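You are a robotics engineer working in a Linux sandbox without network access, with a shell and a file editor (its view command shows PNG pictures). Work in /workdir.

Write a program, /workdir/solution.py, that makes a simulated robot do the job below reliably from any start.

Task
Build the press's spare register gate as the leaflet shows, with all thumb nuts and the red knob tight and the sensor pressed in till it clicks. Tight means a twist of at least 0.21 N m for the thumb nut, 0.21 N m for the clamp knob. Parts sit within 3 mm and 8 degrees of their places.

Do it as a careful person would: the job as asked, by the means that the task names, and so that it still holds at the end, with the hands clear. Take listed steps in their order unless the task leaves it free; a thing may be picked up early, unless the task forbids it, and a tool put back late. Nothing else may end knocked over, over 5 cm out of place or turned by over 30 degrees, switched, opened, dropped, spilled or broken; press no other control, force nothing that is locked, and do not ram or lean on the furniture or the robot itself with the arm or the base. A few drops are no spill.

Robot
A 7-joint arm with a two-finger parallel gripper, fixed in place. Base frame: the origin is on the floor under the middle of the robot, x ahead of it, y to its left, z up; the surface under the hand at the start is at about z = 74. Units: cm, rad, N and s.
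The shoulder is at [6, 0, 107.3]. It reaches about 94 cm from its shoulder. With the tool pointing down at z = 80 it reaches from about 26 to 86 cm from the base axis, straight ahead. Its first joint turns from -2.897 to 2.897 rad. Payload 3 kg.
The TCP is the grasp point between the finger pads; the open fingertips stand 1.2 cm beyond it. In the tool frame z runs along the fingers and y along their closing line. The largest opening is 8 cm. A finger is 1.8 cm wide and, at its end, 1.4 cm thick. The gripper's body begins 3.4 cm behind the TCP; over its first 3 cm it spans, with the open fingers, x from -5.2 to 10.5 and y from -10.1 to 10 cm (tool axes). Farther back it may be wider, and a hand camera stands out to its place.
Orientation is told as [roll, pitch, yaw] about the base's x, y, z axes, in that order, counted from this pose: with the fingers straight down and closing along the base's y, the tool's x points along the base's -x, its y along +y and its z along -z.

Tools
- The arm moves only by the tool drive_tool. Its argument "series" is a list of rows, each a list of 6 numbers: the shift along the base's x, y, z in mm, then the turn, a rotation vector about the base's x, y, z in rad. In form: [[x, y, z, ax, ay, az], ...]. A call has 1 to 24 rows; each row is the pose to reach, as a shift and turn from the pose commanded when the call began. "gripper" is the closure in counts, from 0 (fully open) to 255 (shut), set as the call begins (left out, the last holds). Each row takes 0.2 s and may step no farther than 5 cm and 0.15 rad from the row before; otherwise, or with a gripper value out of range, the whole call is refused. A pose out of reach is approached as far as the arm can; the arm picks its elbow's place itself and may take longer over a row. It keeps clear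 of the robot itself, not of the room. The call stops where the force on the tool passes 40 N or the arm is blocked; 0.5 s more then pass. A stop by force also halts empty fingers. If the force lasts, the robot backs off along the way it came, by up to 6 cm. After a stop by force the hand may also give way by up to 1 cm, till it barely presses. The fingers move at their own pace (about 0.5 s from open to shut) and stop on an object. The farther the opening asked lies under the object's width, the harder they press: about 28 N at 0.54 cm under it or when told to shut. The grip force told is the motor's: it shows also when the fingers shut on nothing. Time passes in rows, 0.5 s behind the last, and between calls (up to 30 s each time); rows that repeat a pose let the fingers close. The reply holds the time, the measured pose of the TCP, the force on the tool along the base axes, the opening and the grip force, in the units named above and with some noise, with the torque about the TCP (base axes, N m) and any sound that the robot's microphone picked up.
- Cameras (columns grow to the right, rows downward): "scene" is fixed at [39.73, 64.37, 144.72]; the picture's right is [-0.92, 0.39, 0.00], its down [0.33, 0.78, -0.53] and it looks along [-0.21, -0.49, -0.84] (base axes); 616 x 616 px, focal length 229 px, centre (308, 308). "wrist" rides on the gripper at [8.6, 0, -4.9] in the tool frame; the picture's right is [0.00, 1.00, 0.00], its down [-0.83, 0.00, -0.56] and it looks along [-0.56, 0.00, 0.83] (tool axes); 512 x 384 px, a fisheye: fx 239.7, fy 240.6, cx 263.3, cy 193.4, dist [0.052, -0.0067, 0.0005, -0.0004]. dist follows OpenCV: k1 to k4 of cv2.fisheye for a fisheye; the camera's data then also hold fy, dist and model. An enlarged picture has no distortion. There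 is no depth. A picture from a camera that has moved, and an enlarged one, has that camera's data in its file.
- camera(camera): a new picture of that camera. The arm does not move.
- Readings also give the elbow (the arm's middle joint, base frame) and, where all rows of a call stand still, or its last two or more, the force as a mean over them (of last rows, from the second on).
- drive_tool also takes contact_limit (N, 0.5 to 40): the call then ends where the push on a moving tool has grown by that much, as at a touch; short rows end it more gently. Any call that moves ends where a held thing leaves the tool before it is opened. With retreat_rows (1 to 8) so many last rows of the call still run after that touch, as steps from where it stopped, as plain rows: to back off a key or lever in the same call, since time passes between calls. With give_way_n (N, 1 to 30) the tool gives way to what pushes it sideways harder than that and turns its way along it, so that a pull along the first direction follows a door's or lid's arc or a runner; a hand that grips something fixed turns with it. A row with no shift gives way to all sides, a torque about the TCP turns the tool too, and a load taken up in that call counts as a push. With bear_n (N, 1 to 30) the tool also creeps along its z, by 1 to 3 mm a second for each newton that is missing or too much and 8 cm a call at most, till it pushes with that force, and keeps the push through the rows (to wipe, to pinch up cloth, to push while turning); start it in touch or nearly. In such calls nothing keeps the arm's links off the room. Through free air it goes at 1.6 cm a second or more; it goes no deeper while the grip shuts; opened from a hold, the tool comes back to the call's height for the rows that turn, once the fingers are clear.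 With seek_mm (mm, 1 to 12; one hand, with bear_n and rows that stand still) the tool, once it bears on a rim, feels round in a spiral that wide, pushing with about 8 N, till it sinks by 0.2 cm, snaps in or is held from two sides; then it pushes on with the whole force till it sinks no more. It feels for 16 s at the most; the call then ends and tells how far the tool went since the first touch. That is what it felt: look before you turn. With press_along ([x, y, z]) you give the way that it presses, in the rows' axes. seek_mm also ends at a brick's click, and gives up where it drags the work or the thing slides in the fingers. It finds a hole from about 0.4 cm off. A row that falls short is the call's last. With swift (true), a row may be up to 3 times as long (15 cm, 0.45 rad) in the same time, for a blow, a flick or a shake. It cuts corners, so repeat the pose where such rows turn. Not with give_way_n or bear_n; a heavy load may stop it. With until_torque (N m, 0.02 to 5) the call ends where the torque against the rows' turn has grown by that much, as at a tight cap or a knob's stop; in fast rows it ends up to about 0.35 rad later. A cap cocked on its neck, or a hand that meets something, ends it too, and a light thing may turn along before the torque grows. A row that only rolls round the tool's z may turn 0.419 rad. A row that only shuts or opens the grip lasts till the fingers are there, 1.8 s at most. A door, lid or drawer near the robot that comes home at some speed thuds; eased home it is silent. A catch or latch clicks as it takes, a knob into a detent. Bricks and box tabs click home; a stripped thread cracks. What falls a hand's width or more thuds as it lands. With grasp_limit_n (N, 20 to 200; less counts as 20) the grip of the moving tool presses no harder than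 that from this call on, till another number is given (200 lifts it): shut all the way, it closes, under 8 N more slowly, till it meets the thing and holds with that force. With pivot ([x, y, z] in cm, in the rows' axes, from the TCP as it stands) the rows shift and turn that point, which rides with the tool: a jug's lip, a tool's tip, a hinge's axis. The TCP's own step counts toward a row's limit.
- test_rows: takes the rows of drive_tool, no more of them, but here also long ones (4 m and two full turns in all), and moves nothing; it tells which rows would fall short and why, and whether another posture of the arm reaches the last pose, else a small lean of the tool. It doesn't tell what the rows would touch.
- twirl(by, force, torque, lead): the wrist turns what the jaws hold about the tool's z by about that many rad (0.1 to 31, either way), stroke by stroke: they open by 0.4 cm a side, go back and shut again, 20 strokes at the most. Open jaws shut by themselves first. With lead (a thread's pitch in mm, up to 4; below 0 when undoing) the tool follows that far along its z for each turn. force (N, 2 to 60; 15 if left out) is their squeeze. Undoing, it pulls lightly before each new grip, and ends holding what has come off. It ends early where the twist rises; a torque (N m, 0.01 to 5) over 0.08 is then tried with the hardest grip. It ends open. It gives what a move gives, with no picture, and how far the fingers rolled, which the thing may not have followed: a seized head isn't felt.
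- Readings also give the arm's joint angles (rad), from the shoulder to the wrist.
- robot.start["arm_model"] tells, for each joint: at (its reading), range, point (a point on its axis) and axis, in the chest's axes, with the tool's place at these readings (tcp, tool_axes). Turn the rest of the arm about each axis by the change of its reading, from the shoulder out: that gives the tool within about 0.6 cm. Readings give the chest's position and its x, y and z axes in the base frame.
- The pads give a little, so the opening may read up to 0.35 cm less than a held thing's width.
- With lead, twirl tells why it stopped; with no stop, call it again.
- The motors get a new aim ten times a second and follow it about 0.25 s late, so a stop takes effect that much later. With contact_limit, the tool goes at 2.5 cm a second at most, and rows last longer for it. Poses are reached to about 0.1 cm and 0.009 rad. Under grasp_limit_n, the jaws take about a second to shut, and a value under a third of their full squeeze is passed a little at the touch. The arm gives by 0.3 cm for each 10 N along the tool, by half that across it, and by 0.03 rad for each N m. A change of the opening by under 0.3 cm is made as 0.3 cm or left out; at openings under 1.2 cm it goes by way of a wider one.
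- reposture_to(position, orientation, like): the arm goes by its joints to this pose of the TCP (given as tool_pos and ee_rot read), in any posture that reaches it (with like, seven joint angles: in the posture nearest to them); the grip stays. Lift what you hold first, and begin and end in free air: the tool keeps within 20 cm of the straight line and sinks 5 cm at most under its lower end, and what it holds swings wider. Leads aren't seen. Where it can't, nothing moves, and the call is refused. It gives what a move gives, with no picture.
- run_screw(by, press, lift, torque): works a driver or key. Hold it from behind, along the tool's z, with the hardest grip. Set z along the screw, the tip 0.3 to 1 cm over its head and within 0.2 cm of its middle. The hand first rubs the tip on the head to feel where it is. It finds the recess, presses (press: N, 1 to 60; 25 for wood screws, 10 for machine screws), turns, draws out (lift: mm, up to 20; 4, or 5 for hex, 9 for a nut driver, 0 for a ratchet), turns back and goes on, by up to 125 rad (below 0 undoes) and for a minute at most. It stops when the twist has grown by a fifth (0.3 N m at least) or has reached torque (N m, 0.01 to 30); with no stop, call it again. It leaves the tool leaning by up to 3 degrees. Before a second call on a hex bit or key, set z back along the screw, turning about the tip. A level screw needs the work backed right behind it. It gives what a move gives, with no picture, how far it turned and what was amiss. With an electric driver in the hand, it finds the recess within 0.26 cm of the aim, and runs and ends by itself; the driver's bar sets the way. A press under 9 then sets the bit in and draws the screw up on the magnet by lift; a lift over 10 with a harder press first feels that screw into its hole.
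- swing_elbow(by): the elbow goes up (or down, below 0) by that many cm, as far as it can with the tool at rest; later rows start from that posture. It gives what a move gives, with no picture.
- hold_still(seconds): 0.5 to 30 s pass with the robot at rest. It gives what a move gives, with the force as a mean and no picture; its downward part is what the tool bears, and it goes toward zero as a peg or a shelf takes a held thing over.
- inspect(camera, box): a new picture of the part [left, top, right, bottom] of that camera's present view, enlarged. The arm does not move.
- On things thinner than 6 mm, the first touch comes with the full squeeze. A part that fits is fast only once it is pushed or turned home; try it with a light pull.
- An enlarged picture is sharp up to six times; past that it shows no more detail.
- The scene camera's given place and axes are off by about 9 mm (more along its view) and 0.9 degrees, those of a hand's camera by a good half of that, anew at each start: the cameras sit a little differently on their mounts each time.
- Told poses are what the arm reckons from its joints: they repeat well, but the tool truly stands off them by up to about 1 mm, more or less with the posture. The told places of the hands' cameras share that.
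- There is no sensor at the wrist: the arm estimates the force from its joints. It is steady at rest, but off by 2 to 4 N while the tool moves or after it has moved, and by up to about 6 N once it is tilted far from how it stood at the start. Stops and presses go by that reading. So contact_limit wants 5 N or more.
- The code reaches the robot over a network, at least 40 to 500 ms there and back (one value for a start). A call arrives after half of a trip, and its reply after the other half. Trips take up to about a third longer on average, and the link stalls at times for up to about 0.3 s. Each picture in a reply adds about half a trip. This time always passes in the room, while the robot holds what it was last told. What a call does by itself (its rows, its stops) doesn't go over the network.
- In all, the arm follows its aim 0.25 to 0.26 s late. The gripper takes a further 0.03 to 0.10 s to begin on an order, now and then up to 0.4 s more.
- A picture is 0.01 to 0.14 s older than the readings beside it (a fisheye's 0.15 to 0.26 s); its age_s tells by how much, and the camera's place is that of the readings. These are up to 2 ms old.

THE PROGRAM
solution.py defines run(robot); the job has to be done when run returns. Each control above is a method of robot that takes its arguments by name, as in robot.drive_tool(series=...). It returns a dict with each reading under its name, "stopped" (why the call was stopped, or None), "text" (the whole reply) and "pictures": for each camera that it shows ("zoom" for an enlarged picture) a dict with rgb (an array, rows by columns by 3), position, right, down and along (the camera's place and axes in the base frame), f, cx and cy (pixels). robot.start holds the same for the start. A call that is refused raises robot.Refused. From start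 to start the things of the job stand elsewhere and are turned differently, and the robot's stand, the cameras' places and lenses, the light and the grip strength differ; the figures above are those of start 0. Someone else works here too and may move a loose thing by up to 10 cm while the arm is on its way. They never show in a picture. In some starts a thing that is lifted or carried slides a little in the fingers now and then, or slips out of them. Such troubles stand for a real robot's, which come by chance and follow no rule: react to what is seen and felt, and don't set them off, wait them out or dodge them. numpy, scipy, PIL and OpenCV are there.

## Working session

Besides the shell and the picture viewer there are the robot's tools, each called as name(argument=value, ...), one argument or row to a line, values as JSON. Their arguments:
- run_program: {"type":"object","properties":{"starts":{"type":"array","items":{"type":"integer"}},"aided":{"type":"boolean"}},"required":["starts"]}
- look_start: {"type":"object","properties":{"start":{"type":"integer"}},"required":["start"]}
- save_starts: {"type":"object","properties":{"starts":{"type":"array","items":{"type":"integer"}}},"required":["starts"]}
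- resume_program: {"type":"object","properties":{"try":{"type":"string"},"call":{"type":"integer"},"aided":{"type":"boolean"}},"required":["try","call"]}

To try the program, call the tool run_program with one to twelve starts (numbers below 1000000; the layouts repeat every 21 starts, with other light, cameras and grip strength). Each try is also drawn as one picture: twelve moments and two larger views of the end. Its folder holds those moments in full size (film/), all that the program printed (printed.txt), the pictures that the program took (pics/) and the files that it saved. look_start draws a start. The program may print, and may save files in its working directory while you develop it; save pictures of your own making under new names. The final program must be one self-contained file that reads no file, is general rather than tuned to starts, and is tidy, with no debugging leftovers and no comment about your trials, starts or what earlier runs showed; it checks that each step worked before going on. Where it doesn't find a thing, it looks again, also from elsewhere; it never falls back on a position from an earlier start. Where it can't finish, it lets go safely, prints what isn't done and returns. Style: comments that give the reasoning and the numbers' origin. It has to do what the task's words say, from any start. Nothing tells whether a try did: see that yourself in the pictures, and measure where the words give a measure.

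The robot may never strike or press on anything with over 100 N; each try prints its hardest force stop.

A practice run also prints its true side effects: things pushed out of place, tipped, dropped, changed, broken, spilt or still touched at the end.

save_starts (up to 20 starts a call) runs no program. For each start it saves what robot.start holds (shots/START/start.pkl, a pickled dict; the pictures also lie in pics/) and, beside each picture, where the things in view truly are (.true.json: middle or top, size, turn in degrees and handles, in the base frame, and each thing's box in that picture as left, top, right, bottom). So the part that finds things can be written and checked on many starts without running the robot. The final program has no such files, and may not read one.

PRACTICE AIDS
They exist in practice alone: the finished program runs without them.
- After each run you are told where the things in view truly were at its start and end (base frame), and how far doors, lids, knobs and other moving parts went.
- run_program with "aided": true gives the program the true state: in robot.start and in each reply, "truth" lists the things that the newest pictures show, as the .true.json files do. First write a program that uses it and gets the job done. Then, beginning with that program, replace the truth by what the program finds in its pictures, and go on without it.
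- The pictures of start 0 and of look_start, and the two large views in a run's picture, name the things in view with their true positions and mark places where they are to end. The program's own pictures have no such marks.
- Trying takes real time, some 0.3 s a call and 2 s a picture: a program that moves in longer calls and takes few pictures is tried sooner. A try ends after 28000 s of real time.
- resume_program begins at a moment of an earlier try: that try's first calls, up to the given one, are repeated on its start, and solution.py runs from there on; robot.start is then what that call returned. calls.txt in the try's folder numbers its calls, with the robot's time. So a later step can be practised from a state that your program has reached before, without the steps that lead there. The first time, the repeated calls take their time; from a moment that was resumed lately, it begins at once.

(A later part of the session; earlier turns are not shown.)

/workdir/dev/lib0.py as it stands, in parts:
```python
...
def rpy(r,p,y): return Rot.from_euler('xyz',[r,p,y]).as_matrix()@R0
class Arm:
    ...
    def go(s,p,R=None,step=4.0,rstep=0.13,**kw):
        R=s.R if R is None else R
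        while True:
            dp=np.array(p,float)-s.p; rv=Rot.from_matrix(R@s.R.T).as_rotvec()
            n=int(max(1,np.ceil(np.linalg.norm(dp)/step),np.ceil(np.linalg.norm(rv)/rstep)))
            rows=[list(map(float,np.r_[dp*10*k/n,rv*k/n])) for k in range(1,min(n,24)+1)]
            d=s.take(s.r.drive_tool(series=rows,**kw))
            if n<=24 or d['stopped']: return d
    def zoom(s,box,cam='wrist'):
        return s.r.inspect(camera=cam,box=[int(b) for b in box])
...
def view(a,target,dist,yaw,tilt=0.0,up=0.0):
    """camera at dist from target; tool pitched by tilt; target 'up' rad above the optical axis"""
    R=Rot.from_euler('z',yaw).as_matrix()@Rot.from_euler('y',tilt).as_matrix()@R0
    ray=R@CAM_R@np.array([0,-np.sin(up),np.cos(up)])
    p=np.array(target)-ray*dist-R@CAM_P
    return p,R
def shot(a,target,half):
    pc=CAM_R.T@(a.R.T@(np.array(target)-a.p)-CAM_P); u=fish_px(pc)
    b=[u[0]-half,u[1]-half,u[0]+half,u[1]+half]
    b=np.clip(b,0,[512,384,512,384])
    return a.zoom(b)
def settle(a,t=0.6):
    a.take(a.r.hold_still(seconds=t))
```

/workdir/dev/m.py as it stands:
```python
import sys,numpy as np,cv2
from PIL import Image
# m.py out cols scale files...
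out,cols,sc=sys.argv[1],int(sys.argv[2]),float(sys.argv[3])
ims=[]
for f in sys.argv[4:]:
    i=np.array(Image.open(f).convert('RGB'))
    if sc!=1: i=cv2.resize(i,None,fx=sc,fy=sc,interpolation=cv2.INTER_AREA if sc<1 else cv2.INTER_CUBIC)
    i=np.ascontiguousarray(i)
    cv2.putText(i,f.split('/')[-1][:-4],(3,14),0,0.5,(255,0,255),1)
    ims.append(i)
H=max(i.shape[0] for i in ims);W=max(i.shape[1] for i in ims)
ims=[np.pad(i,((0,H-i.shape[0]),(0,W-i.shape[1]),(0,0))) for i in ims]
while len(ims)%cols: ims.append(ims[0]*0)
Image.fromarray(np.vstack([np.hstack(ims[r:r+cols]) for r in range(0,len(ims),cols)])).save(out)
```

View /workdir/view/a.png

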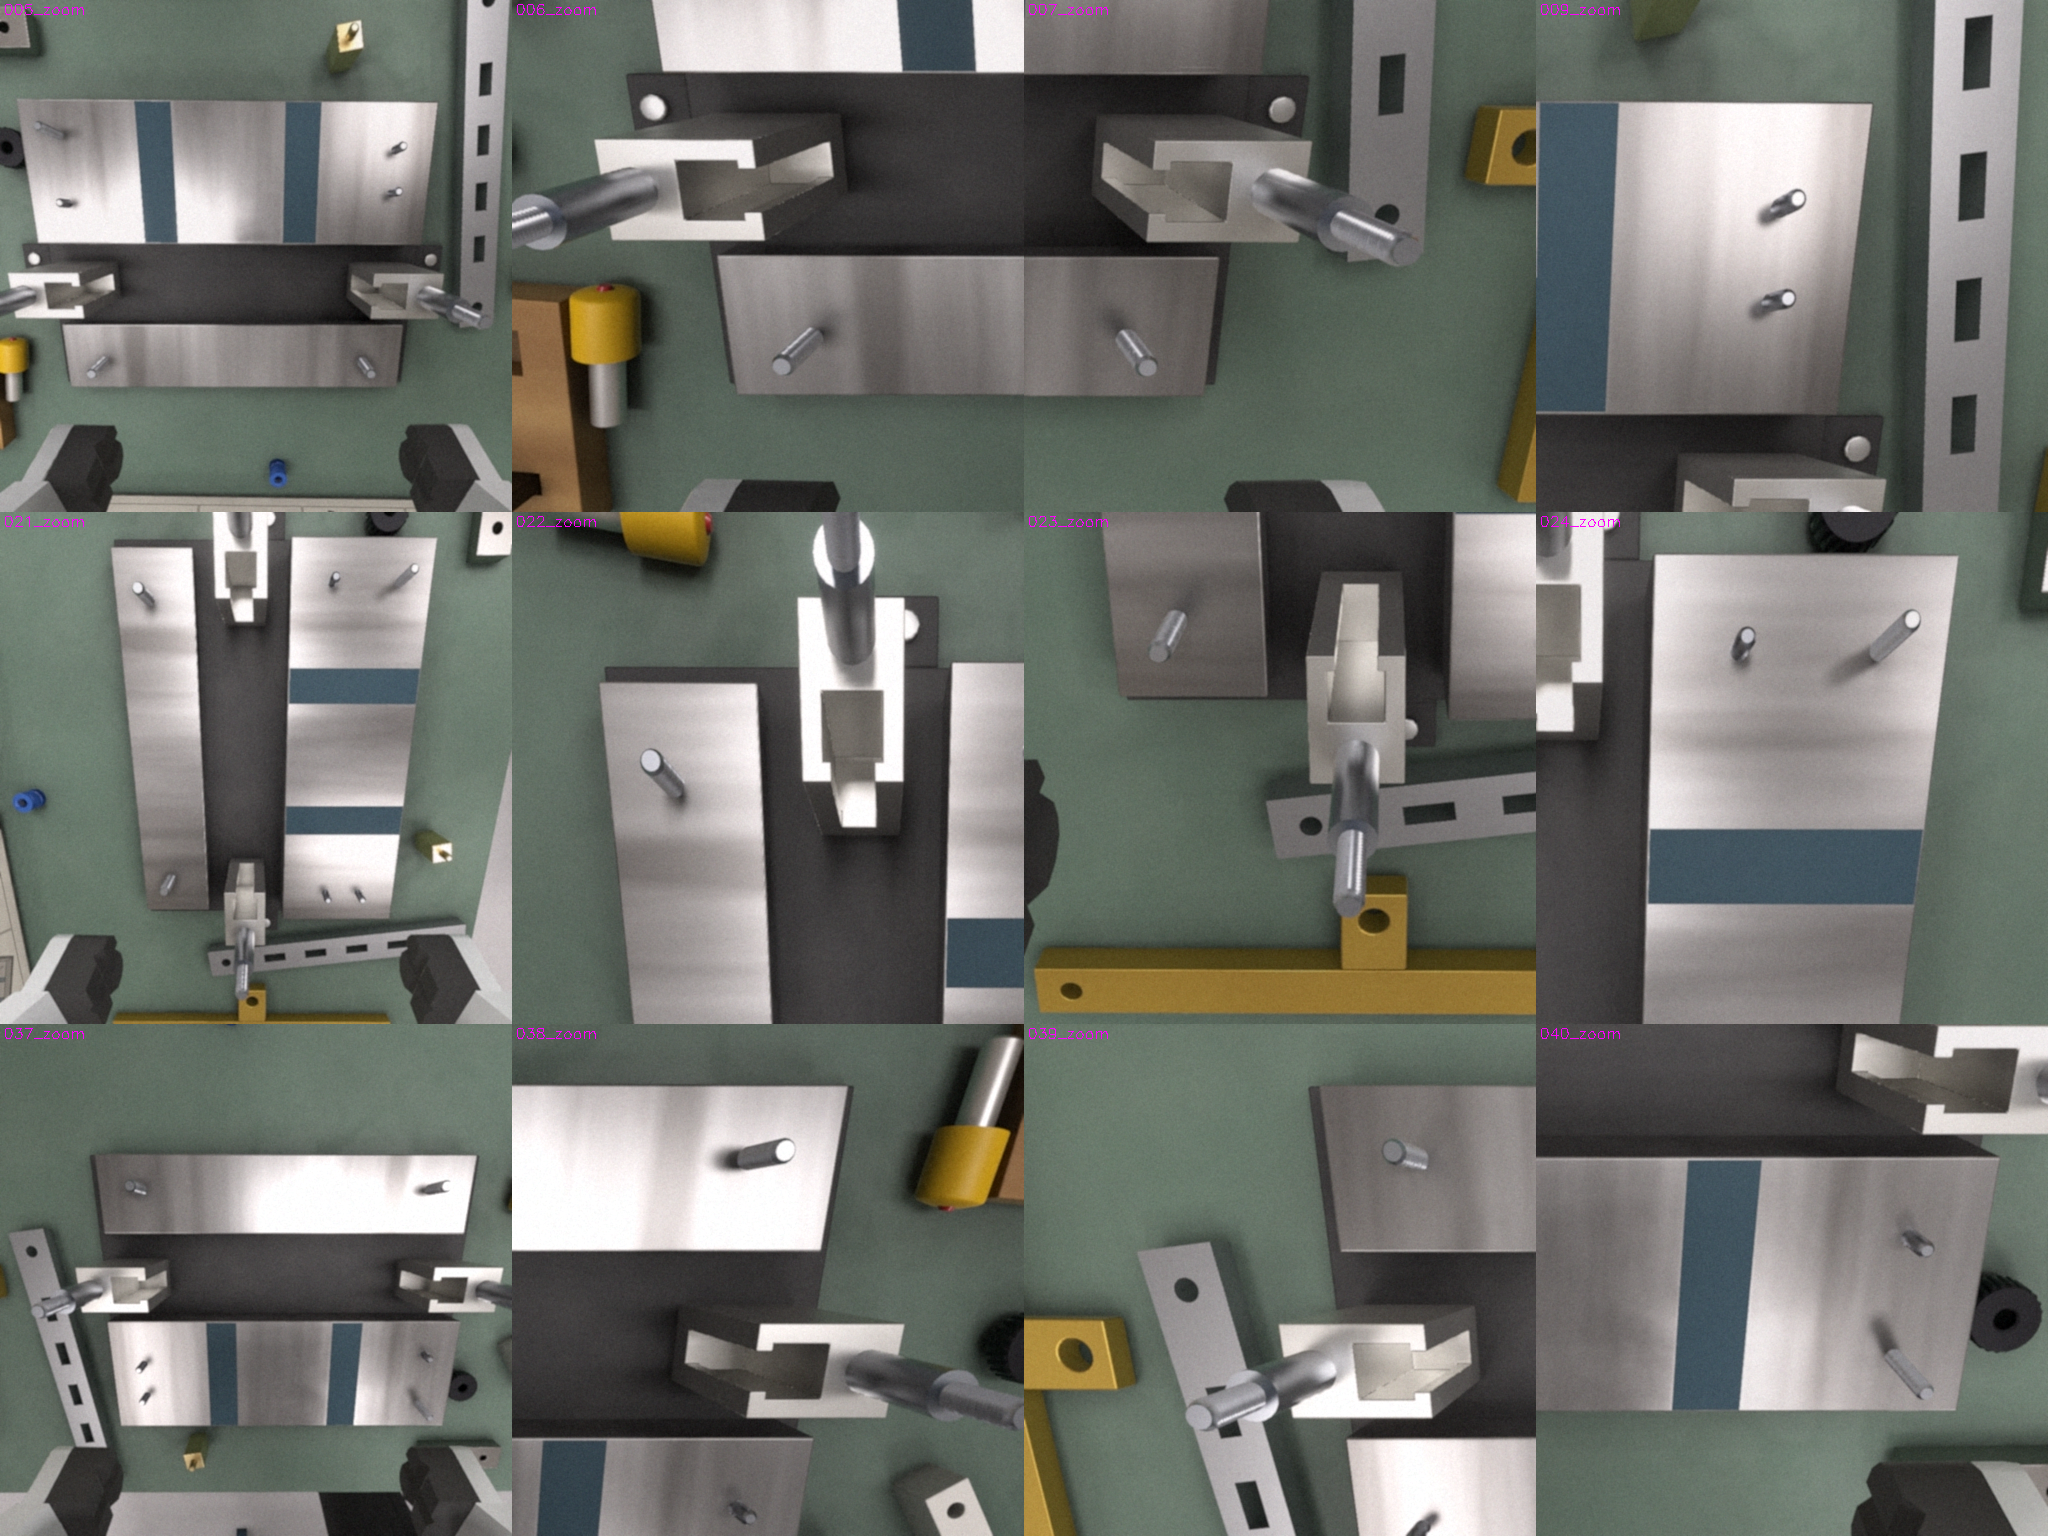

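```bash
cd /workdir; cat > dev/dv.py <<'E'
import numpy as np, json, cv2, glob
from PIL import Image
from scipy.spatial.transform import Rotation as Rot
from scipy.optimize import least_squares
def load(f):
    d=json.load(open(f[:-4]+'.json')); d['rgb']=np.array(Image.open(f).convert('RGB'))
    for k in ('position','right','down','along','dist'):
        if k in d: d[k]=np.array(d[k])
    return d
def campose(d,c):
    R=np.c_[d['right'],d['down'],d['along']]
    return d['position']+R@c[:3], R@Rot.from_rotvec(c[3:6]).as_matrix()
def proj(d,c,P):
    p,R=campose(d,c); q=(np.atleast_2d(P)-p)@R
    return q[:,:2]/q[:,2:]*d['f']+[d['cx'],d['cy']]
def tri(obs,c):
    A=np.zeros((3,3));b=np.zeros(3)
    for d,u in obs:
        p,R=campose(d,c); r=R@np.array([(u[0]-d['cx'])/d['f'],(u[1]-d['cy'])/d['f'],1]); r/=np.linalg.norm(r)
        M=np.eye(3)-np.outer(r,r);A+=M;b+=M@p
    return np.linalg.solve(A,b)
E
cat > dev/t1.py <<'E'
from dv import *
L=lambda n: load(f'../runs/006_start16/pics/{n:03d}_zoom.png')
I={n:L(n) for n in (5,6,7,9,21,22,23,24,37,38,39,40)}
pts={
'F-y-x':{5:(18,99),21:(437,26),37:(447,401),24:(421,45),40:(420,386)},
'F+y-x':{5:(437,102),21:(390,405),37:(123,401),9:(336,104)},
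'F-y+x':{5:(36,242),21:(293,26),37:(460,297),6:(152,72),24:(119,44),40:(463,134),22:(441,151)},
'F+y+x':{5:(421,243),21:(284,405),37:(109,297),9:(302,414),39:(323,415)},
'R-y-x':{5:(63,323),21:(192,35),37:(463,209),6:(207,256),22:(244,173),38:(308,226)},
'R+y-x':{5:(403,324),21:(207,397),37:(108,209),7:(194,257),39:(317,226),23:(243,184)},
'R-y+x':{5:(70,386),21:(112,35),37:(474,131),6:(224,394),22:(88,171),38:(335,62)},
'R+y+x':{5:(398,386),21:(148,397),37:(97,131),7:(182,395),39:(297,63)},
'T-y in front':{6:(240,140),22:(391,268),38:(235,392)},
'T-y out front':{6:(84,140),22:(393,85),38:(375,392)},
'T-y in rear':{6:(250,239),22:(293,268),38:(249,300)},
'T-y out rear':{6:(99,239),22:(286,85),38:(391,300)},
'pocket out front':{6:(163,160),22:(371,179),38:(307,375)},
'pocket out rear':{6:(171,220),22:(309,179),38:(316,319)},
'pocket in front':{6:(226,160),22:(371,250),38:(252,375)},
'stud rear -y':{6:(270,367),22:(139,249),38:(271,126)},
'stud rear +y':{7:(124,367),23:(135,140),39:(370,127)},
'post +y':{7:(382,249),23:(325,393),39:(175,393)},
'knob stud':{24:(376,108),40:(388,368),5:(38,125)},
'guide pin':{24:(212,124),40:(389,224),5:(60,203)},
'pad pin f':{9:(262,198),21:(363,388),37:(141,378)},
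'pad pin r':{9:(253,298),21:(328,388),37:(138,346)},
'belt1':{5:(135,100),21:(419,156),24:(386,317),40:(200,386)},
'belt2':{5:(171,100),21:(416,191),24:(377,392),40:(137,386)},
'belt3':{5:(285,101),21:(403,294)},
'belt4':{5:(321,101),21:(400,322),9:(83,103)},
'bolt-':{6:(140,107),5:(34,259),21:(268,5)},
'plate rear corner':{22:(93,155),38:(341,62),6:(216,383)},
'slotfloor':{22:(363,313),6:(320,143),38:(174,375)},
}
def res(c):
    r=[]
    for k,o in pts.items():
        ob=[(I[n],u) for n,u in o.items()]; P=tri(ob,c)
        r+=[proj(d,c,P)[0]-u for d,u in ob]
    return np.concatenate(r+[c[:3]*.5])
s=least_squares(res,np.zeros(6),loss='soft_l1'); c=s.x; print(c,np.sqrt(np.mean(s.fun**2)))
for k,o in pts.items():
    ob=[(I[n],u) for n,u in o.items()]; P=tri(ob,c); print(k,P.round(2),np.round([np.linalg.norm(proj(d,c,P)[0]-u) for d,u in ob],1))
E
cd dev; python3 t1.py
```

```text
[-1.49735940e-01 -4.20925907e-01  2.66525626e+00 -3.52084252e-04
  5.90184507e-03 -1.22702748e-02] 1.770733218686516
F-y-x [40.35  6.32 75.57] [2.2 1.3 4.  2.8 1.8]
F+y-x [39.94 33.44 75.36] [0.7 0.6 1.2 2.6]
F-y+x [49.35  6.45 75.47] [2.4 1.1 0.9 1.6 1.2 0.5 0.6]
F+y+x [48.98 33.66 75.21] [0.5 1.  1.2 3.7 0.9]
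R-y-x [55.93  6.37 73.56] [1.3 0.7 0.3 1.6 2.3 1. ]
R+y-x [55.57 33.72 73.72] [1.6 1.4 2.6 0.3 1.1 2.1]
R-y+x [61.3   6.48 73.68] [1.3 0.3 1.8 0.8 0.9 0.5]
R+y+x [60.94 33.88 73.65] [1.7 0.3 2.  1.3 1.2]
T-y in front [50.96 10.75 78.93] [0.6 0.6 0.5]
T-y out front [51.02  6.4  78.95] [2.2 1.3 1.5]
T-y in rear [53.8 10.8 79. ] [0.8 1.1 0.7]
T-y out rear [53.88  6.46 78.97] [0.5 0.5 0.8]
pocket out front [51.55  8.6  78.99] [0.3 0.4 0.6]
pocket out rear [53.28  8.62 78.99] [1.2 0.4 1.2]
pocket in front [51.53 10.33 78.98] [0.5 0.2 0.2]
stud rear -y [58.96  9.63 76.38] [0.1 0.4 0.5]
stud rear +y [58.68 30.69 76.29] [0.4 0.2 0.6]
post +y [52.11 32.8  84.92] [1.2 0.8 1.3]
knob stud [42.31  8.78 77.74] [0.5 0.9 0.4]
guide pin [46.66  8.84 76.46] [1.8 0.8 0.5]
pad pin f [42.79 31.19 76.52] [1.3 0.4 0.4]
pad pin r [45.58 31.17 76.64] [0.4 0.3 0.3]
belt1 [40.16 13.86 75.25] [0.4 0.7 0.6 1.7]
belt2 [40.14 16.17 75.35] [0.6 0.4 1.5 1.4]
belt3 [40.19 23.58 75.71] [0.6 0.5]
belt4 [40.09 25.92 75.53] [0.5 0.2 1.7]
bolt- [50.83  4.08 72.45] [0.7 0.3 0. ]
plate rear corner [61.53  5.5  72.37] [0.9 0.6 1.2]
slotfloor [51.4  11.84 76.93] [17.5 11.   9.9]
```

```bash
cd /workdir; mkdir -p src; cat > src/20_shapes.py <<'E'


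# ---------------------------------------------------------------- shapes and their outlines
class Shape:
    """Boxes, round rods and marks on upward faces, in a thing's own frame."""

    def __init__(self, boxes=(), rods=(), rings=(), lines=(), hidden=()):
        self.boxes = [np.array(b, float).reshape(3, 2) for b in boxes]    # x0 x1 y0 y1 z0 z1
        self.rods = [tuple(map(float, r)) for r in rods]                  # x y radius z0 z1
        self.rings = list(rings)                                          # x y z radius
        self.lines = [np.array(l, float).reshape(2, 3) for l in lines]    # both ends
        self.hidden = [np.array(b, float).reshape(3, 2) for b in hidden]  # hide things, show no edges

    def outline(self, eye, step):
        """Points about `step` apart, and their tangents, on the edges that face the eye."""
        pts, tans = [], []

        def line(a, b):
            n = max(2, int(round(norm(b - a) / step)))
            pts.append(a + np.outer((np.arange(n) + 0.5) / n, b - a))
            tans.append(np.tile(unit(b - a), (n, 1)))

        def ring(x, y, z, r, whole):
            n = max(10, int(round(2 * np.pi * r / step)))
            a = (np.arange(n) + 0.5) * 2 * np.pi / n
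            c, s = np.cos(a), np.sin(a)
            keep = np.full(n, True) if whole else (eye[0] - x) * c + (eye[1] - y) * s > r
            pts.append(np.c_[x + r * c, y + r * s, np.full(n, z)][keep])
            tans.append(np.c_[-s, c, 0 * c][keep])

        for box in self.boxes:
            for k in range(3):
                i, j = (k + 1) % 3, (k + 2) % 3
                for si in (0, 1):
                    for sj in (0, 1):
                        if (eye[i] > box[i, si]) == si or (eye[j] > box[j, sj]) == sj:
                            a, b = np.zeros(3), np.zeros(3)
                            a[i] = b[i] = box[i, si]
                            a[j] = b[j] = box[j, sj]
                            a[k], b[k] = box[k]
                            line(a, b)
        for x, y, r, z0, z1 in self.rods:
            ring(x, y, z1, r, eye[2] > z1)
            ring(x, y, z0, r, eye[2] < z0)
            away = np.hypot(eye[0] - x, eye[1] - y)
            if away > 1.05 * r:
                for side in (-1, 1):
                    a = np.arctan2(eye[1] - y, eye[0] - x) + side * np.arccos(r / away)
                    line(np.array([x + r * np.cos(a), y + r * np.sin(a), z0]),
                         np.array([x + r * np.cos(a), y + r * np.sin(a), z1]))
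        for x, y, z, r in self.rings:
            if eye[2] > z:
                ring(x, y, z, r, True)
        for a, b in self.lines:
            if eye[2] > min(a[2], b[2]):
                line(a, b)
        pts, tans = np.vstack(pts), np.vstack(tans)
        seen = ~self.hides(pts, eye)
        return pts[seen], tans[seen]

    def hides(self, pts, eye, grow=-0.02):
        """Which of the points lie behind the shape, grown by `grow`, for this eye."""
        d = eye - pts
        d = np.where(np.abs(d) < 1e-9, 1e-9, d)
        hit = np.zeros(len(pts), bool)
        for box in self.boxes + self.hidden:
            t0, t1 = (box[:, 0] - grow - pts) / d, (box[:, 1] + grow - pts) / d
            hit |= np.maximum(np.minimum(t0, t1).max(1), 0) < np.minimum(np.maximum(t0, t1).min(1), 1)
        a = (d[:, :2] ** 2).sum(1)
        for x, y, r, z0, z1 in self.rods:
            o = pts[:, :2] - (x, y)
            mid = -(o * d[:, :2]).sum(1) / a
            half = np.sqrt(np.maximum(mid ** 2 - ((o ** 2).sum(1) - (r + grow) ** 2) / a, 0))
            t0, t1 = (z0 - grow - pts[:, 2]) / d[:, 2], (z1 + grow - pts[:, 2]) / d[:, 2]
            hit |= (np.maximum(np.maximum(mid - half, np.minimum(t0, t1)), 0)
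                    < np.minimum(np.minimum(mid + half, np.maximum(t0, t1)), 1))
        return hit


def rectangle(x0, x1, y0, y1, z):
    c = [(x0, y0, z), (x1, y0, z), (x1, y1, z), (x0, y1, z)]
    return [(c[k], c[(k + 1) % 4]) for k in range(4)]
E
cat > src/10_geom.py <<'E'


# ---------------------------------------------------------------- poses (4 x 4, cm)
norm = np.linalg.norm


def unit(v):
    return np.asarray(v, float) / norm(v)


def wrap(a, period=2 * np.pi):
    return (a + period / 2) % period - period / 2


def shift(x=0.0, y=0.0, z=0.0):
    T = np.eye(4)
    T[:3, 3] = x, y, z
    return T


def turn(x=0.0, y=0.0, z=0.0):
    """The turn with this rotation vector."""
    T = np.eye(4)
    T[:3, :3] = cv2.Rodrigues(np.array([x, y, z], float))[0]
    return T


def nudge(v):
    """Three shifts and a rotation vector as a pose."""
    return shift(*v[:3]) @ turn(*v[3:6])


def inv(T):
    out = np.eye(4)
    out[:3, :3] = T[:3, :3].T
    out[:3, 3] = -T[:3, :3].T @ T[:3, 3]
    return out


def apply(T, pts):
    return np.asarray(pts, float) @ T[:3, :3].T + T[:3, 3]


def rotvec(T):
    return Rotation.from_matrix(T[:3, :3]).as_rotvec()


def yaw_of(T):
    return np.arctan2(T[1, 0], T[0, 0])
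E
cat > dev/dv.py <<'E'
import numpy as np, json, cv2, glob, sys
from PIL import Image
from scipy.spatial.transform import Rotation
from scipy.optimize import least_squares
for f in ('10_geom','20_shapes'): exec(open(f'/workdir/src/{f}.py').read())
def load(f):
    d=json.load(open(f[:-4]+'.json')); d['rgb']=np.array(Image.open(f).convert('RGB'))
    for k in ('position','right','down','along','dist'):
        if k in d: d[k]=np.array(d[k])
    T=np.eye(4); T[:3,:3]=Rotation.from_matrix(np.c_[d['right'],d['down'],d['along']]).as_matrix(); T[:3,3]=d['position']; d['T']=T
    d['img']=cv2.GaussianBlur(np.sqrt(d['rgb'].astype(np.float32)),(0,0),0.8)
    return d
def proj(d,C,P):
    q=apply(inv(d['T']@C),P); return q[:,:2]/q[:,2:]*d['f']+[d['cx']-.5,d['cy']-.5]
def measure(d,C,P,Tn,w):
    u=proj(d,C,P); t=proj(d,C,P+0.01*Tn)-u; L=norm(t,axis=1); t/=L[:,None]+1e-9; n=np.c_[-t[:,1],t[:,0]]
    s=np.arange(-w-1,w+1.01,0.5)
    prof=0
    for k in (-2,0,2):
        g=(u[:,None]+n[:,None]*s[None,:,None]+k*t[:,None]).astype(np.float32)
        prof=prof+cv2.remap(d['img'],g[...,0],g[...,1],cv2.INTER_LINEAR,borderMode=cv2.BORDER_REPLICATE)/3
    g=norm(prof[:,2:]-prof[:,:-2],axis=2); s=s[1:-1]
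    pk=(g[:,1:-1]>=g[:,:-2])&(g[:,1:-1]>g[:,2:])
    sc=np.where(pk,np.minimum(g[:,1:-1],1.0)*np.exp(-.5*(s[1:-1]/(.6*w))**2),0)
    k=sc.argmax(1)+1; i=np.arange(len(u))
    a,b,c=g[i,k-1],g[i,k],g[i,k+1]
    off=s[k]+0.5*0.5*(a-c)/np.minimum(a-2*b+c,-1e-6)
    H,W=d['img'].shape[:2]
    ok=(sc.max(1)>0)&(b>0.25)&(u[:,0]>4)&(u[:,0]<W-5)&(u[:,1]>4)&(u[:,1]<H-5)
    return ok,u+n*off[:,None],n,np.minimum(b,1.0)
def overlay(d,C,items,sc=1,step=0.15):
    im=cv2.resize(d['rgb'],None,fx=sc,fy=sc,interpolation=cv2.INTER_CUBIC)
    for sh,T in items:
        P,_=sh.outline(apply(inv(T),(d['T']@C)[:3,3]),step)
        for u in (proj(d,C,apply(T,P))+.5)*sc-.5:
            if 0<=u[0]<im.shape[1]-1 and 0<=u[1]<im.shape[0]-1: im[int(round(u[1])),int(round(u[0]))]=(255,0,0)
    return im
def fit_dims(imgs,make,x0,free,ws=(8,6,4,3,2,2),step=0.25,prior=None):
    """make(params dict)->list of (Shape,T); params include c0..c5. Samples are re-made, matched by nearest point."""
    from scipy.spatial import cKDTree
    x=dict(x0)
    Cof=lambda x: nudge([x['c%d'%i] for i in range(6)])
    for w in ws:
        J=[];r=[];W=[]
        for d in imgs:
            def samples(x,st):
                C=Cof(x);out=[]
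                for sh,T in make(x):
                    P,t=sh.outline(apply(inv(T),(d['T']@C)[:3,3]),st); out.append((apply(T,P),t@T[:3,:3].T))
                return np.vstack([o[0] for o in out]),np.vstack([o[1] for o in out])
            P,t=samples(x,step); C=Cof(x)
            ok,m,n,g=measure(d,C,P,t,w)
            if ok.sum()<5: continue
            P,t,m,n,g=P[ok],t[ok],m[ok],n[ok],g[ok]
            r0=((proj(d,C,P)-m)*n).sum(1); cols=[]
            for k in free:
                y=dict(x); e=1e-4; y[k]+=e
                if k[0]=='c' and k[1:].isdigit(): Q=P
                else:
                    Q,_=samples(y,step); dd,ii=cKDTree(Q).query(P); Q=np.where((dd<0.01)[:,None],Q[ii],P)
                cols.append((((proj(d,Cof(y),Q)-m)*n).sum(1)-r0)/e)
            J.append(np.array(cols).T);r.append(r0);W.append(g)
        J,r,W=np.vstack(J),np.concatenate(r),np.concatenate(W)
        dx=np.zeros(len(free))
        for it in range(10):
            e=r+J@dx; ww=W/(1+(e/max(0.5,w/4))**2)**2
            dx=-np.linalg.solve(J.T@(J*ww[:,None])+1e-1*np.eye(len(free)),J.T@(ww*r))
        for k,v in zip(free,dx): x[k]+=v
        print(w,len(r),'med',np.median(np.abs(e)).round(3))
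    return x
E
cat > dev/t2.py <<'E'
from dv import *
fs=sorted(glob.glob('../runs/006_start16/pics/*zoom.png')); imgs=[load(f) for f in fs]
x=dict(c0=-.15,c1=0,c2=0.2,c3=0,c4=.006,c5=-.012,bx=52.26,by=20.08,bz=74.,ba=0.014,
 W=13.6,f0=-12.1,f1=-3.1,fz=3.6,r0=3.5,r1=8.9,rz=1.9,tx=1.43,ty0=9.3,ty1=13.6,tz=7.2,px=.87,py0=9.75,py1=11.45,sx=.55,
 b0=3.7,b1=6.05,sxx=6.55,sy=10.5,sz=4.55,sr=.3,qy=12.7,qr=.6,qz=11,qz2=13.1,kx=-10.1,ky=-11.15,kz=5.95,gx=-5.75,gz=4.7,gr=.25,jy=11.2,jx0=-9.3,jx1=-6.5,jz=4.8,PW=14.4,p0=-12.1,p1=9,bly=16,blx=-1.6,blr=.5,blz=.8)
def make(x):
    g=type('o',(),x)
    boxes=[(g.f0,g.f1,-g.W,g.W,.6,g.fz),(g.r0,g.r1,-g.W,g.W,.6,g.rz),(g.p0,g.p1,-g.PW,g.PW,0,.6)]
    lines=[];rods=[(g.kx,g.ky,g.sr,g.fz,g.kz),(g.gx,g.ky,g.gr,g.fz,g.gz),(g.jx0,g.jy,g.gr,g.fz,g.jz),(g.jx1,g.jy,g.gr,g.fz,g.jz)]
    for s in (-1,1):
        boxes.append((-g.tx,g.tx,*sorted((s*g.ty0,s*g.ty1)),.6,g.tz))
        lines+=[((g.f0,s*b,g.fz),(g.f1,s*b,g.fz)) for b in (g.b0,g.b1)]
        lines+=[((-g.px,s*g.py1,g.tz),(g.px,s*g.py1,g.tz))]+[((k*g.px,s*g.py0,g.tz),(k*g.px,s*g.py1,g.tz)) for k in (-1,1)]
        lines+=[((k*g.sx,s*g.ty0,g.tz),(k*g.sx,s*g.py0,g.tz)) for k in (-1,1)]+[((k*g.sx,s*g.py0,g.tz),(k*g.px,s*g.py0,g.tz)) for k in (-1,1)]
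        rods+=[(g.sxx,s*g.sy,g.sr,g.rz,g.sz),(0,s*g.qy,g.qr,g.tz,g.qz),(0,s*g.qy,g.sr,g.qz,g.qz2),(g.blx,s*g.bly,g.blr,.6,g.blz)]
    return [(Shape(boxes,rods,lines=lines),shift(g.bx,g.by,g.bz)@turn(0,0,g.ba))]
if __name__=='__main__':
    pose=['c0','c1','c2','c3','c4','c5','bx','by','bz','ba']
    x=fit_dims(imgs[::5],make,x,pose,ws=(14,10,8,6,4))
    print({k:round(float(x[k]),4) for k in pose})
    x=fit_dims(imgs,make,x,pose,ws=(8,6))
    print({k:round(float(x[k]),4) for k in pose})
    json.dump(x,open('base0.json','w'))
    C=nudge([x['c%d'%i] for i in range(6)])
    Image.fromarray(np.vstack([np.hstack([overlay(imgs[i],C,make(x),step=.08) for i in r]) for r in ((1,4,11),(12,13,21))])).save('../view/a.png')
E
cd dev; time python3 t2.py
```

```text
14 16208 med 0.936
10 16008 med 0.771
8 15901 med 0.729
6 15784 med 0.693
4 15613 med 0.646
{'c0': -0.1332, 'c1': 0.0739, 'c2': 0.6727, 'c3': -0.0023, 'c4': 0.0039, 'c5': -0.0026, 'bx': 52.2509, 'by': 20.0369, 'bz': 73.9397, 'ba': 0.0029}
8 35153 med 0.951
6 34594 med 0.9
{'c0': -0.181, 'c1': 0.0709, 'c2': 0.6599, 'c3': -0.0027, 'c4': 0.0064, 'c5': -0.0068, 'bx': 52.2769, 'by': 20.0406, 'bz': 73.9335, 'ba': 0.0076}
real	0m8.486s
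user	0m8.134s
sys	0m0.387s
```

View /workdir/view/a.png

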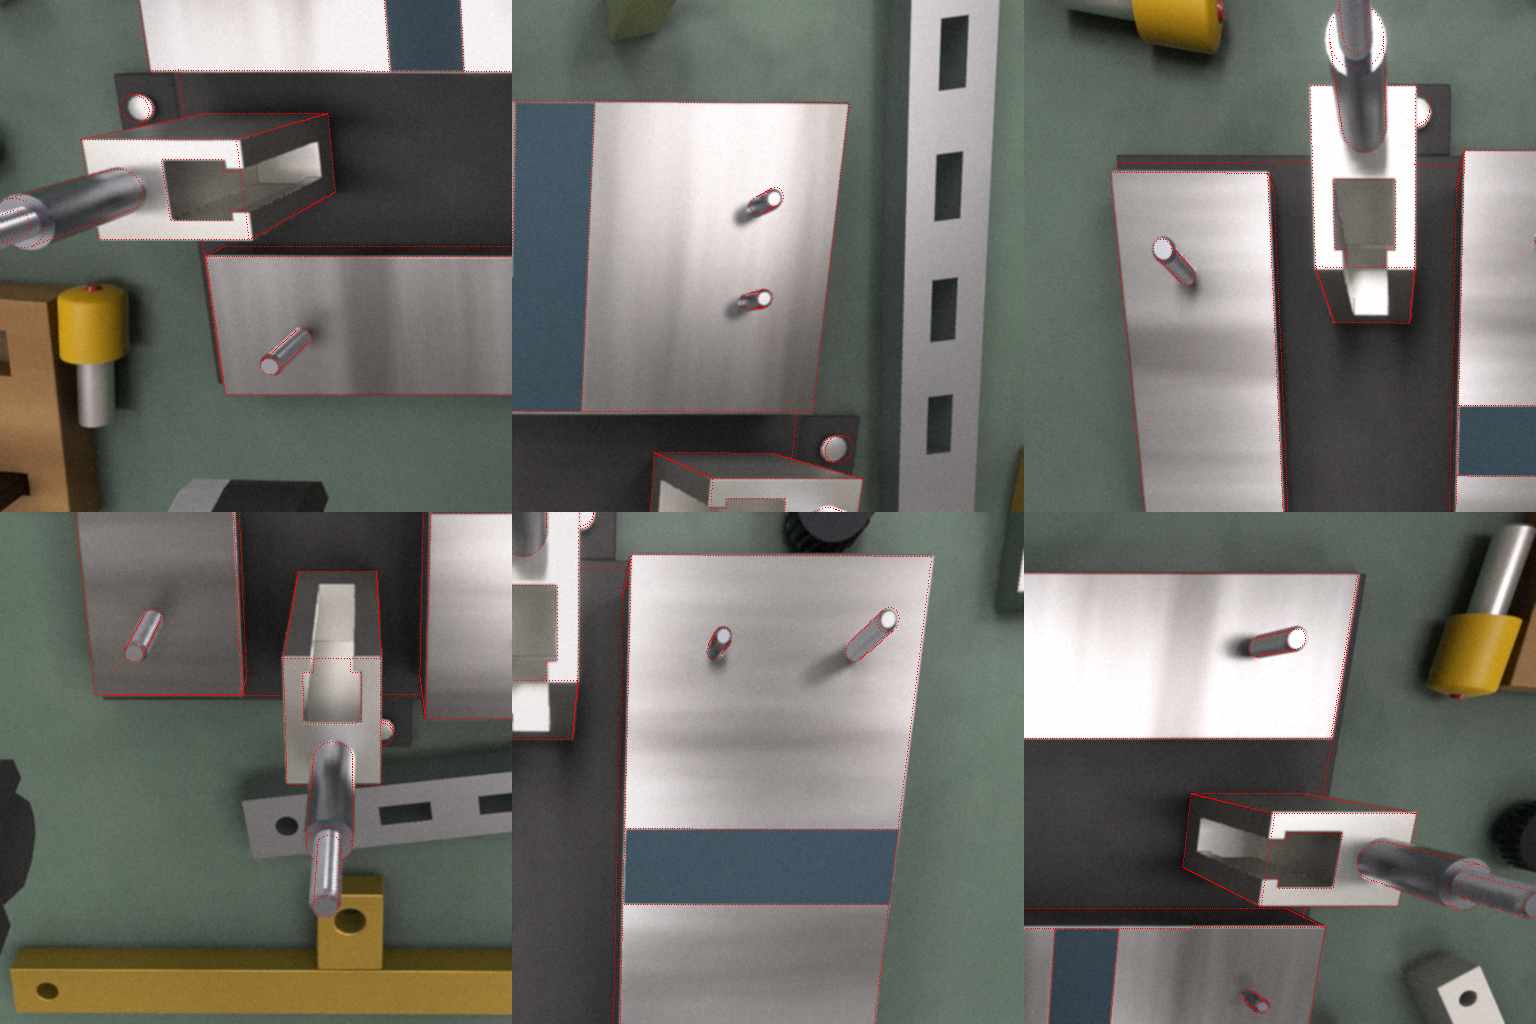

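```bash
cd /workdir/dev; cat > t3.py <<'E'
from t2 import *
x=json.load(open('base0.json')); x['PW']=14.6
free=[k for k in x if k not in ('bz',)]
x['bz']=74.
x=fit_dims(imgs,make,x,free,ws=(8,5,4,3,3),step=0.2)
print({k:round(float(x[k]),3) for k in x})
json.dump(x,open('base1.json','w'))
# per-view residual pose
C=nudge([x['c%d'%i] for i in range(6)])
for v in range(10):
    y=fit_dims(imgs[v*5:v*5+5],make,x,['bx','by','bz','ba'],ws=(4,3))
    print(v,[round(y[k]-x[k],3) for k in ['bx','by','bz','ba']])
E
time python3 t3.py
```

```text
8 43512 med 0.538
5 42820 med 0.461
4 43817 med 0.436
3 43412 med 0.422
3 43414 med 0.421
{'c0': -0.187, 'c1': 0.107, 'c2': -0.065, 'c3': -0.004, 'c4': 0.006, 'c5': -0.006, 'bx': 52.333, 'by': 19.992, 'bz': 74.0, 'ba': 0.006, 'W': 13.956, 'f0': -12.467, 'f1': -3.122, 'fz': 3.558, 'r0': 3.5, 'r1': 9.046, 'rz': 1.935, 'tx': 1.503, 'ty0': 9.504, 'ty1': 14.0, 'tz': 7.144, 'px': 0.89, 'py0': 10.016, 'py1': 11.794, 'sx': 0.655, 'b0': 3.826, 'b1': 6.195, 'sxx': 6.704, 'sy': 10.804, 'sz': 4.541, 'sr': 0.297, 'qy': 13.115, 'qr': 0.693, 'qz': 10.855, 'qz2': 13.267, 'kx': -10.307, 'ky': -11.403, 'kz': 6.28, 'gx': -5.905, 'gz': 4.962, 'gr': 0.283, 'jy': 11.413, 'jx0': -9.514, 'jx1': -6.709, 'jz': 4.848, 'PW': 14.959, 'p0': -12.459, 'p1': 9.138, 'bly': 16.219, 'blx': -1.705, 'blr': 0.459, 'blz': 0.699}
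4 3306 med 0.325
3 3253 med 0.324
0 [np.float64(0.001), np.float64(-0.004), np.float64(-0.012), np.float64(-0.0)]
4 3345 med 0.323
3 3293 med 0.318
1 [np.float64(0.0), np.float64(0.002), np.float64(-0.026), np.float64(0.0)]
4 3554 med 0.369
3 3517 med 0.376
2 [np.float64(-0.028), np.float64(0.003), np.float64(0.002), np.float64(-0.0)]
4 3697 med 0.337
3 3662 med 0.329
3 [np.float64(0.004), np.float64(-0.011), np.float64(-0.015), np.float64(-0.0)]
4 3476 med 0.342
3 3450 med 0.338
4 [np.float64(0.001), np.float64(0.0), np.float64(0.0), np.float64(-0.0)]
4 3369 med 0.418
3 3292 med 0.407
5 [np.float64(0.016), np.float64(0.014), np.float64(-0.004), np.float64(0.0)]
4 3514 med 0.392
3 3480 med 0.386
6 [np.float64(-0.01), np.float64(-0.003), np.float64(0.041), np.float64(0.001)]
4 3648 med 0.381
3 3610 med 0.379
7 [np.float64(-0.005), np.float64(0.016), np.float64(0.043), np.float64(0.0)]
4 3877 med 0.412
3 3792 med 0.415
8 [np.float64(0.007), np.float64(0.012), np.float64(-0.012), np.float64(0.001)]
4 3768 med 0.389
3 3710 med 0.377
9 [np.float64(0.004), np.float64(-0.025), np.float64(-0.016), np.float64(-0.0)]
real	1m20.531s
user	1m21.376s
sys	0m0.263s
```

```bash
cd /workdir; cat dev/lib0.py > solution.py; cat >> solution.py <<'E'
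def run(robot):
    a=Arm(robot)
    log=[]
    def multi(name,C,dist,halves,views):
        for yaw,tilt in views:
            p,R=view(a,C,dist,yaw,tilt,0.1)
            a.go(p,R); settle(a)
            for off,h in halves:
                shot(a,np.array(C)+off,h); log.append(name)
    z=[([0,0,0],42)]
    V=[(0,0.4),(1.3,0.0),(-1.2,0.1)]
    multi('spring',[42.7,-7.7,75],17,z,V)
    multi('knob',[49.4,-15.5,75],17,z,V)
    multi('pad',[44.8,-1.8,75],21,z,V)
    multi('nut',[52.0,-1.2,75],24,z,V)
    multi('guide',[35,2.4,75],22,[([0,0,0],55)],V)
    multi('sensor',[60.4,0.8,75],26,z,V)
    multi('rack',[61,-11.5,76],24,[([0,0,0],120),([4,8,1],50),([-2,-8,0],50),([-2,5,0],50)],V)
    a.go([45,10,103])
    multi('block',[36.2,27.9,76],28,z,V)
    multi('bar',[43.9,38.9,75],28,[([0,0,0],120),([-7,-1,0],65),([7,1,0],65)],[(0,0.3),(1.5,0.1),(2.6,0.1)])
    multi('bridge',[52.1,47,75],28,[([0,0,0],130),([-10,0,0],55),([0,-2,0],45),([10,0,0],55)],[(0,0.3),(1.5,0.1),(2.6,0.1)])
    multi('roller',[49,60.5,76],28,[([0,0,0],130),([-9,0,0],65),([9,0,0],65)],[(0,0.1),(1.5,0.0),(2.6,0.2)])
    json.dump(log,open('log.json','w'))
    a.go([40,40,105],rpy(0,0,0))
    for g in (0,100,170,255):
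        d=robot.drive_tool(series=[[0,0,0,0,0,0]]*3,gripper=g); print(g,d['gripper_width'],d['gripper_force'])
        robot.camera(camera='wrist'); a.zoom([130,170,400,384])
    for yaw in (0,1.57):
        a.go([42,25,100],rpy(0,0,yaw),gripper=0)
        s=robot.camera(camera='scene')['pictures']['scene']
        q=np.array([s['right'],s['down'],s['along']])@(a.p+[0,0,5]-s['position']); u=q[:2]/q[2]*s['f']+308
        a.zoom([u[0]-75,u[1]-75,u[0]+75,u[1]+75],'scene')
E
```

```text
(no output)
```

run_program(
  starts=[16],
)

```text
start 16: the program ran to its end; ended at 201 s after 149 calls; force stops 0; side effects: none; picture: runs/007_start16/film.png
truly, at the start (base frame, cm): drive roller middle [48.9, 57.7, 76.6], turned -2.0 degrees; pinch roller middle [49.1, 63.7, 76.6], turned -2.0 degrees; bridge bar middle [52.1, 47.0, 74.6], turned 0.0 degrees; head stop bar middle [43.9, 38.9, 74.7], turned -173.0 degrees; stop finger middle [65.5, -3.4, 76.6], turned -95.0 degrees; stop finger middle [65.0, -9.0, 76.6], turned -95.0 degrees; stop finger middle [64.5, -14.6, 76.6], turned -95.0 degrees; stop finger middle [64.1, -20.1, 76.6], turned -95.0 degrees; bearing block middle [36.2, 27.9, 76.2], turned 100.0 degrees; pinch spring middle [42.7, -7.7, 75.0], turned 128.0 degrees; bearing block middle [34.5, -30.2, 76.2], turned 64.0 degrees; pinch spring middle [71.0, 24.0, 75.0], turned -138.0 degrees; side guide middle [35.0, 2.4, 74.7], turned 1.0 degrees; jogger pad middle [44.8, -1.8, 75.1], turned 123.0 degrees; clamp knob middle [49.4, -15.5, 74.8], turned 63.0 degrees; sheet sensor middle [60.4, 0.8, 75.1], turned -94.0 degrees
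truly, at the end (base frame, cm): drive roller middle [48.9, 57.7, 76.6], turned -2.0 degrees; pinch roller middle [49.1, 63.7, 76.6], turned -2.0 degrees; bridge bar middle [52.1, 47.0, 74.6], turned 0.0 degrees; head stop bar middle [43.9, 38.9, 74.7], turned -173.0 degrees; bearing block middle [36.2, 27.9, 76.2], turned 100.0 degrees; pinch spring middle [42.7, -7.7, 75.0], turned 128.0 degrees; bearing block middle [34.5, -30.2, 76.2], turned 64.0 degrees; pinch spring middle [71.0, 24.0, 75.0], turned -138.0 degrees; side guide middle [35.0, 2.4, 74.7], turned 1.0 degrees; jogger pad middle [44.8, -1.8, 75.1], turned 123.0 degrees; clamp knob middle [49.4, -15.5, 74.8], turned 63.0 degrees; sheet sensor middle [60.4, 0.8, 75.1], turned -94.0 degrees; thumb nut middle [42.6, 3.6, 74.8], turned -177.0 degrees; thumb nut middle [36.1, -18.2, 74.8], turned 175.0 degrees; thumb nut middle [33.5, -10.5, 74.8], turned -173.0 degrees; thumb nut middle [52.3, -3.4, 74.8], turned 138.0 degrees
0 8.02 0.0
100 4.9 0.0
170 2.7 0.1
255 0.0 22.1
```

```bash
cd /workdir; F=(runs/007_start16/pics/*zoom.png); echo ${#F[@]}; python3 dev/m.py view/a.png 6 0.66 ${F[@]:0:18}; python3 dev/m.py view/b.png 6 0.66 ${F[@]:18:18}
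```

```text
69
```

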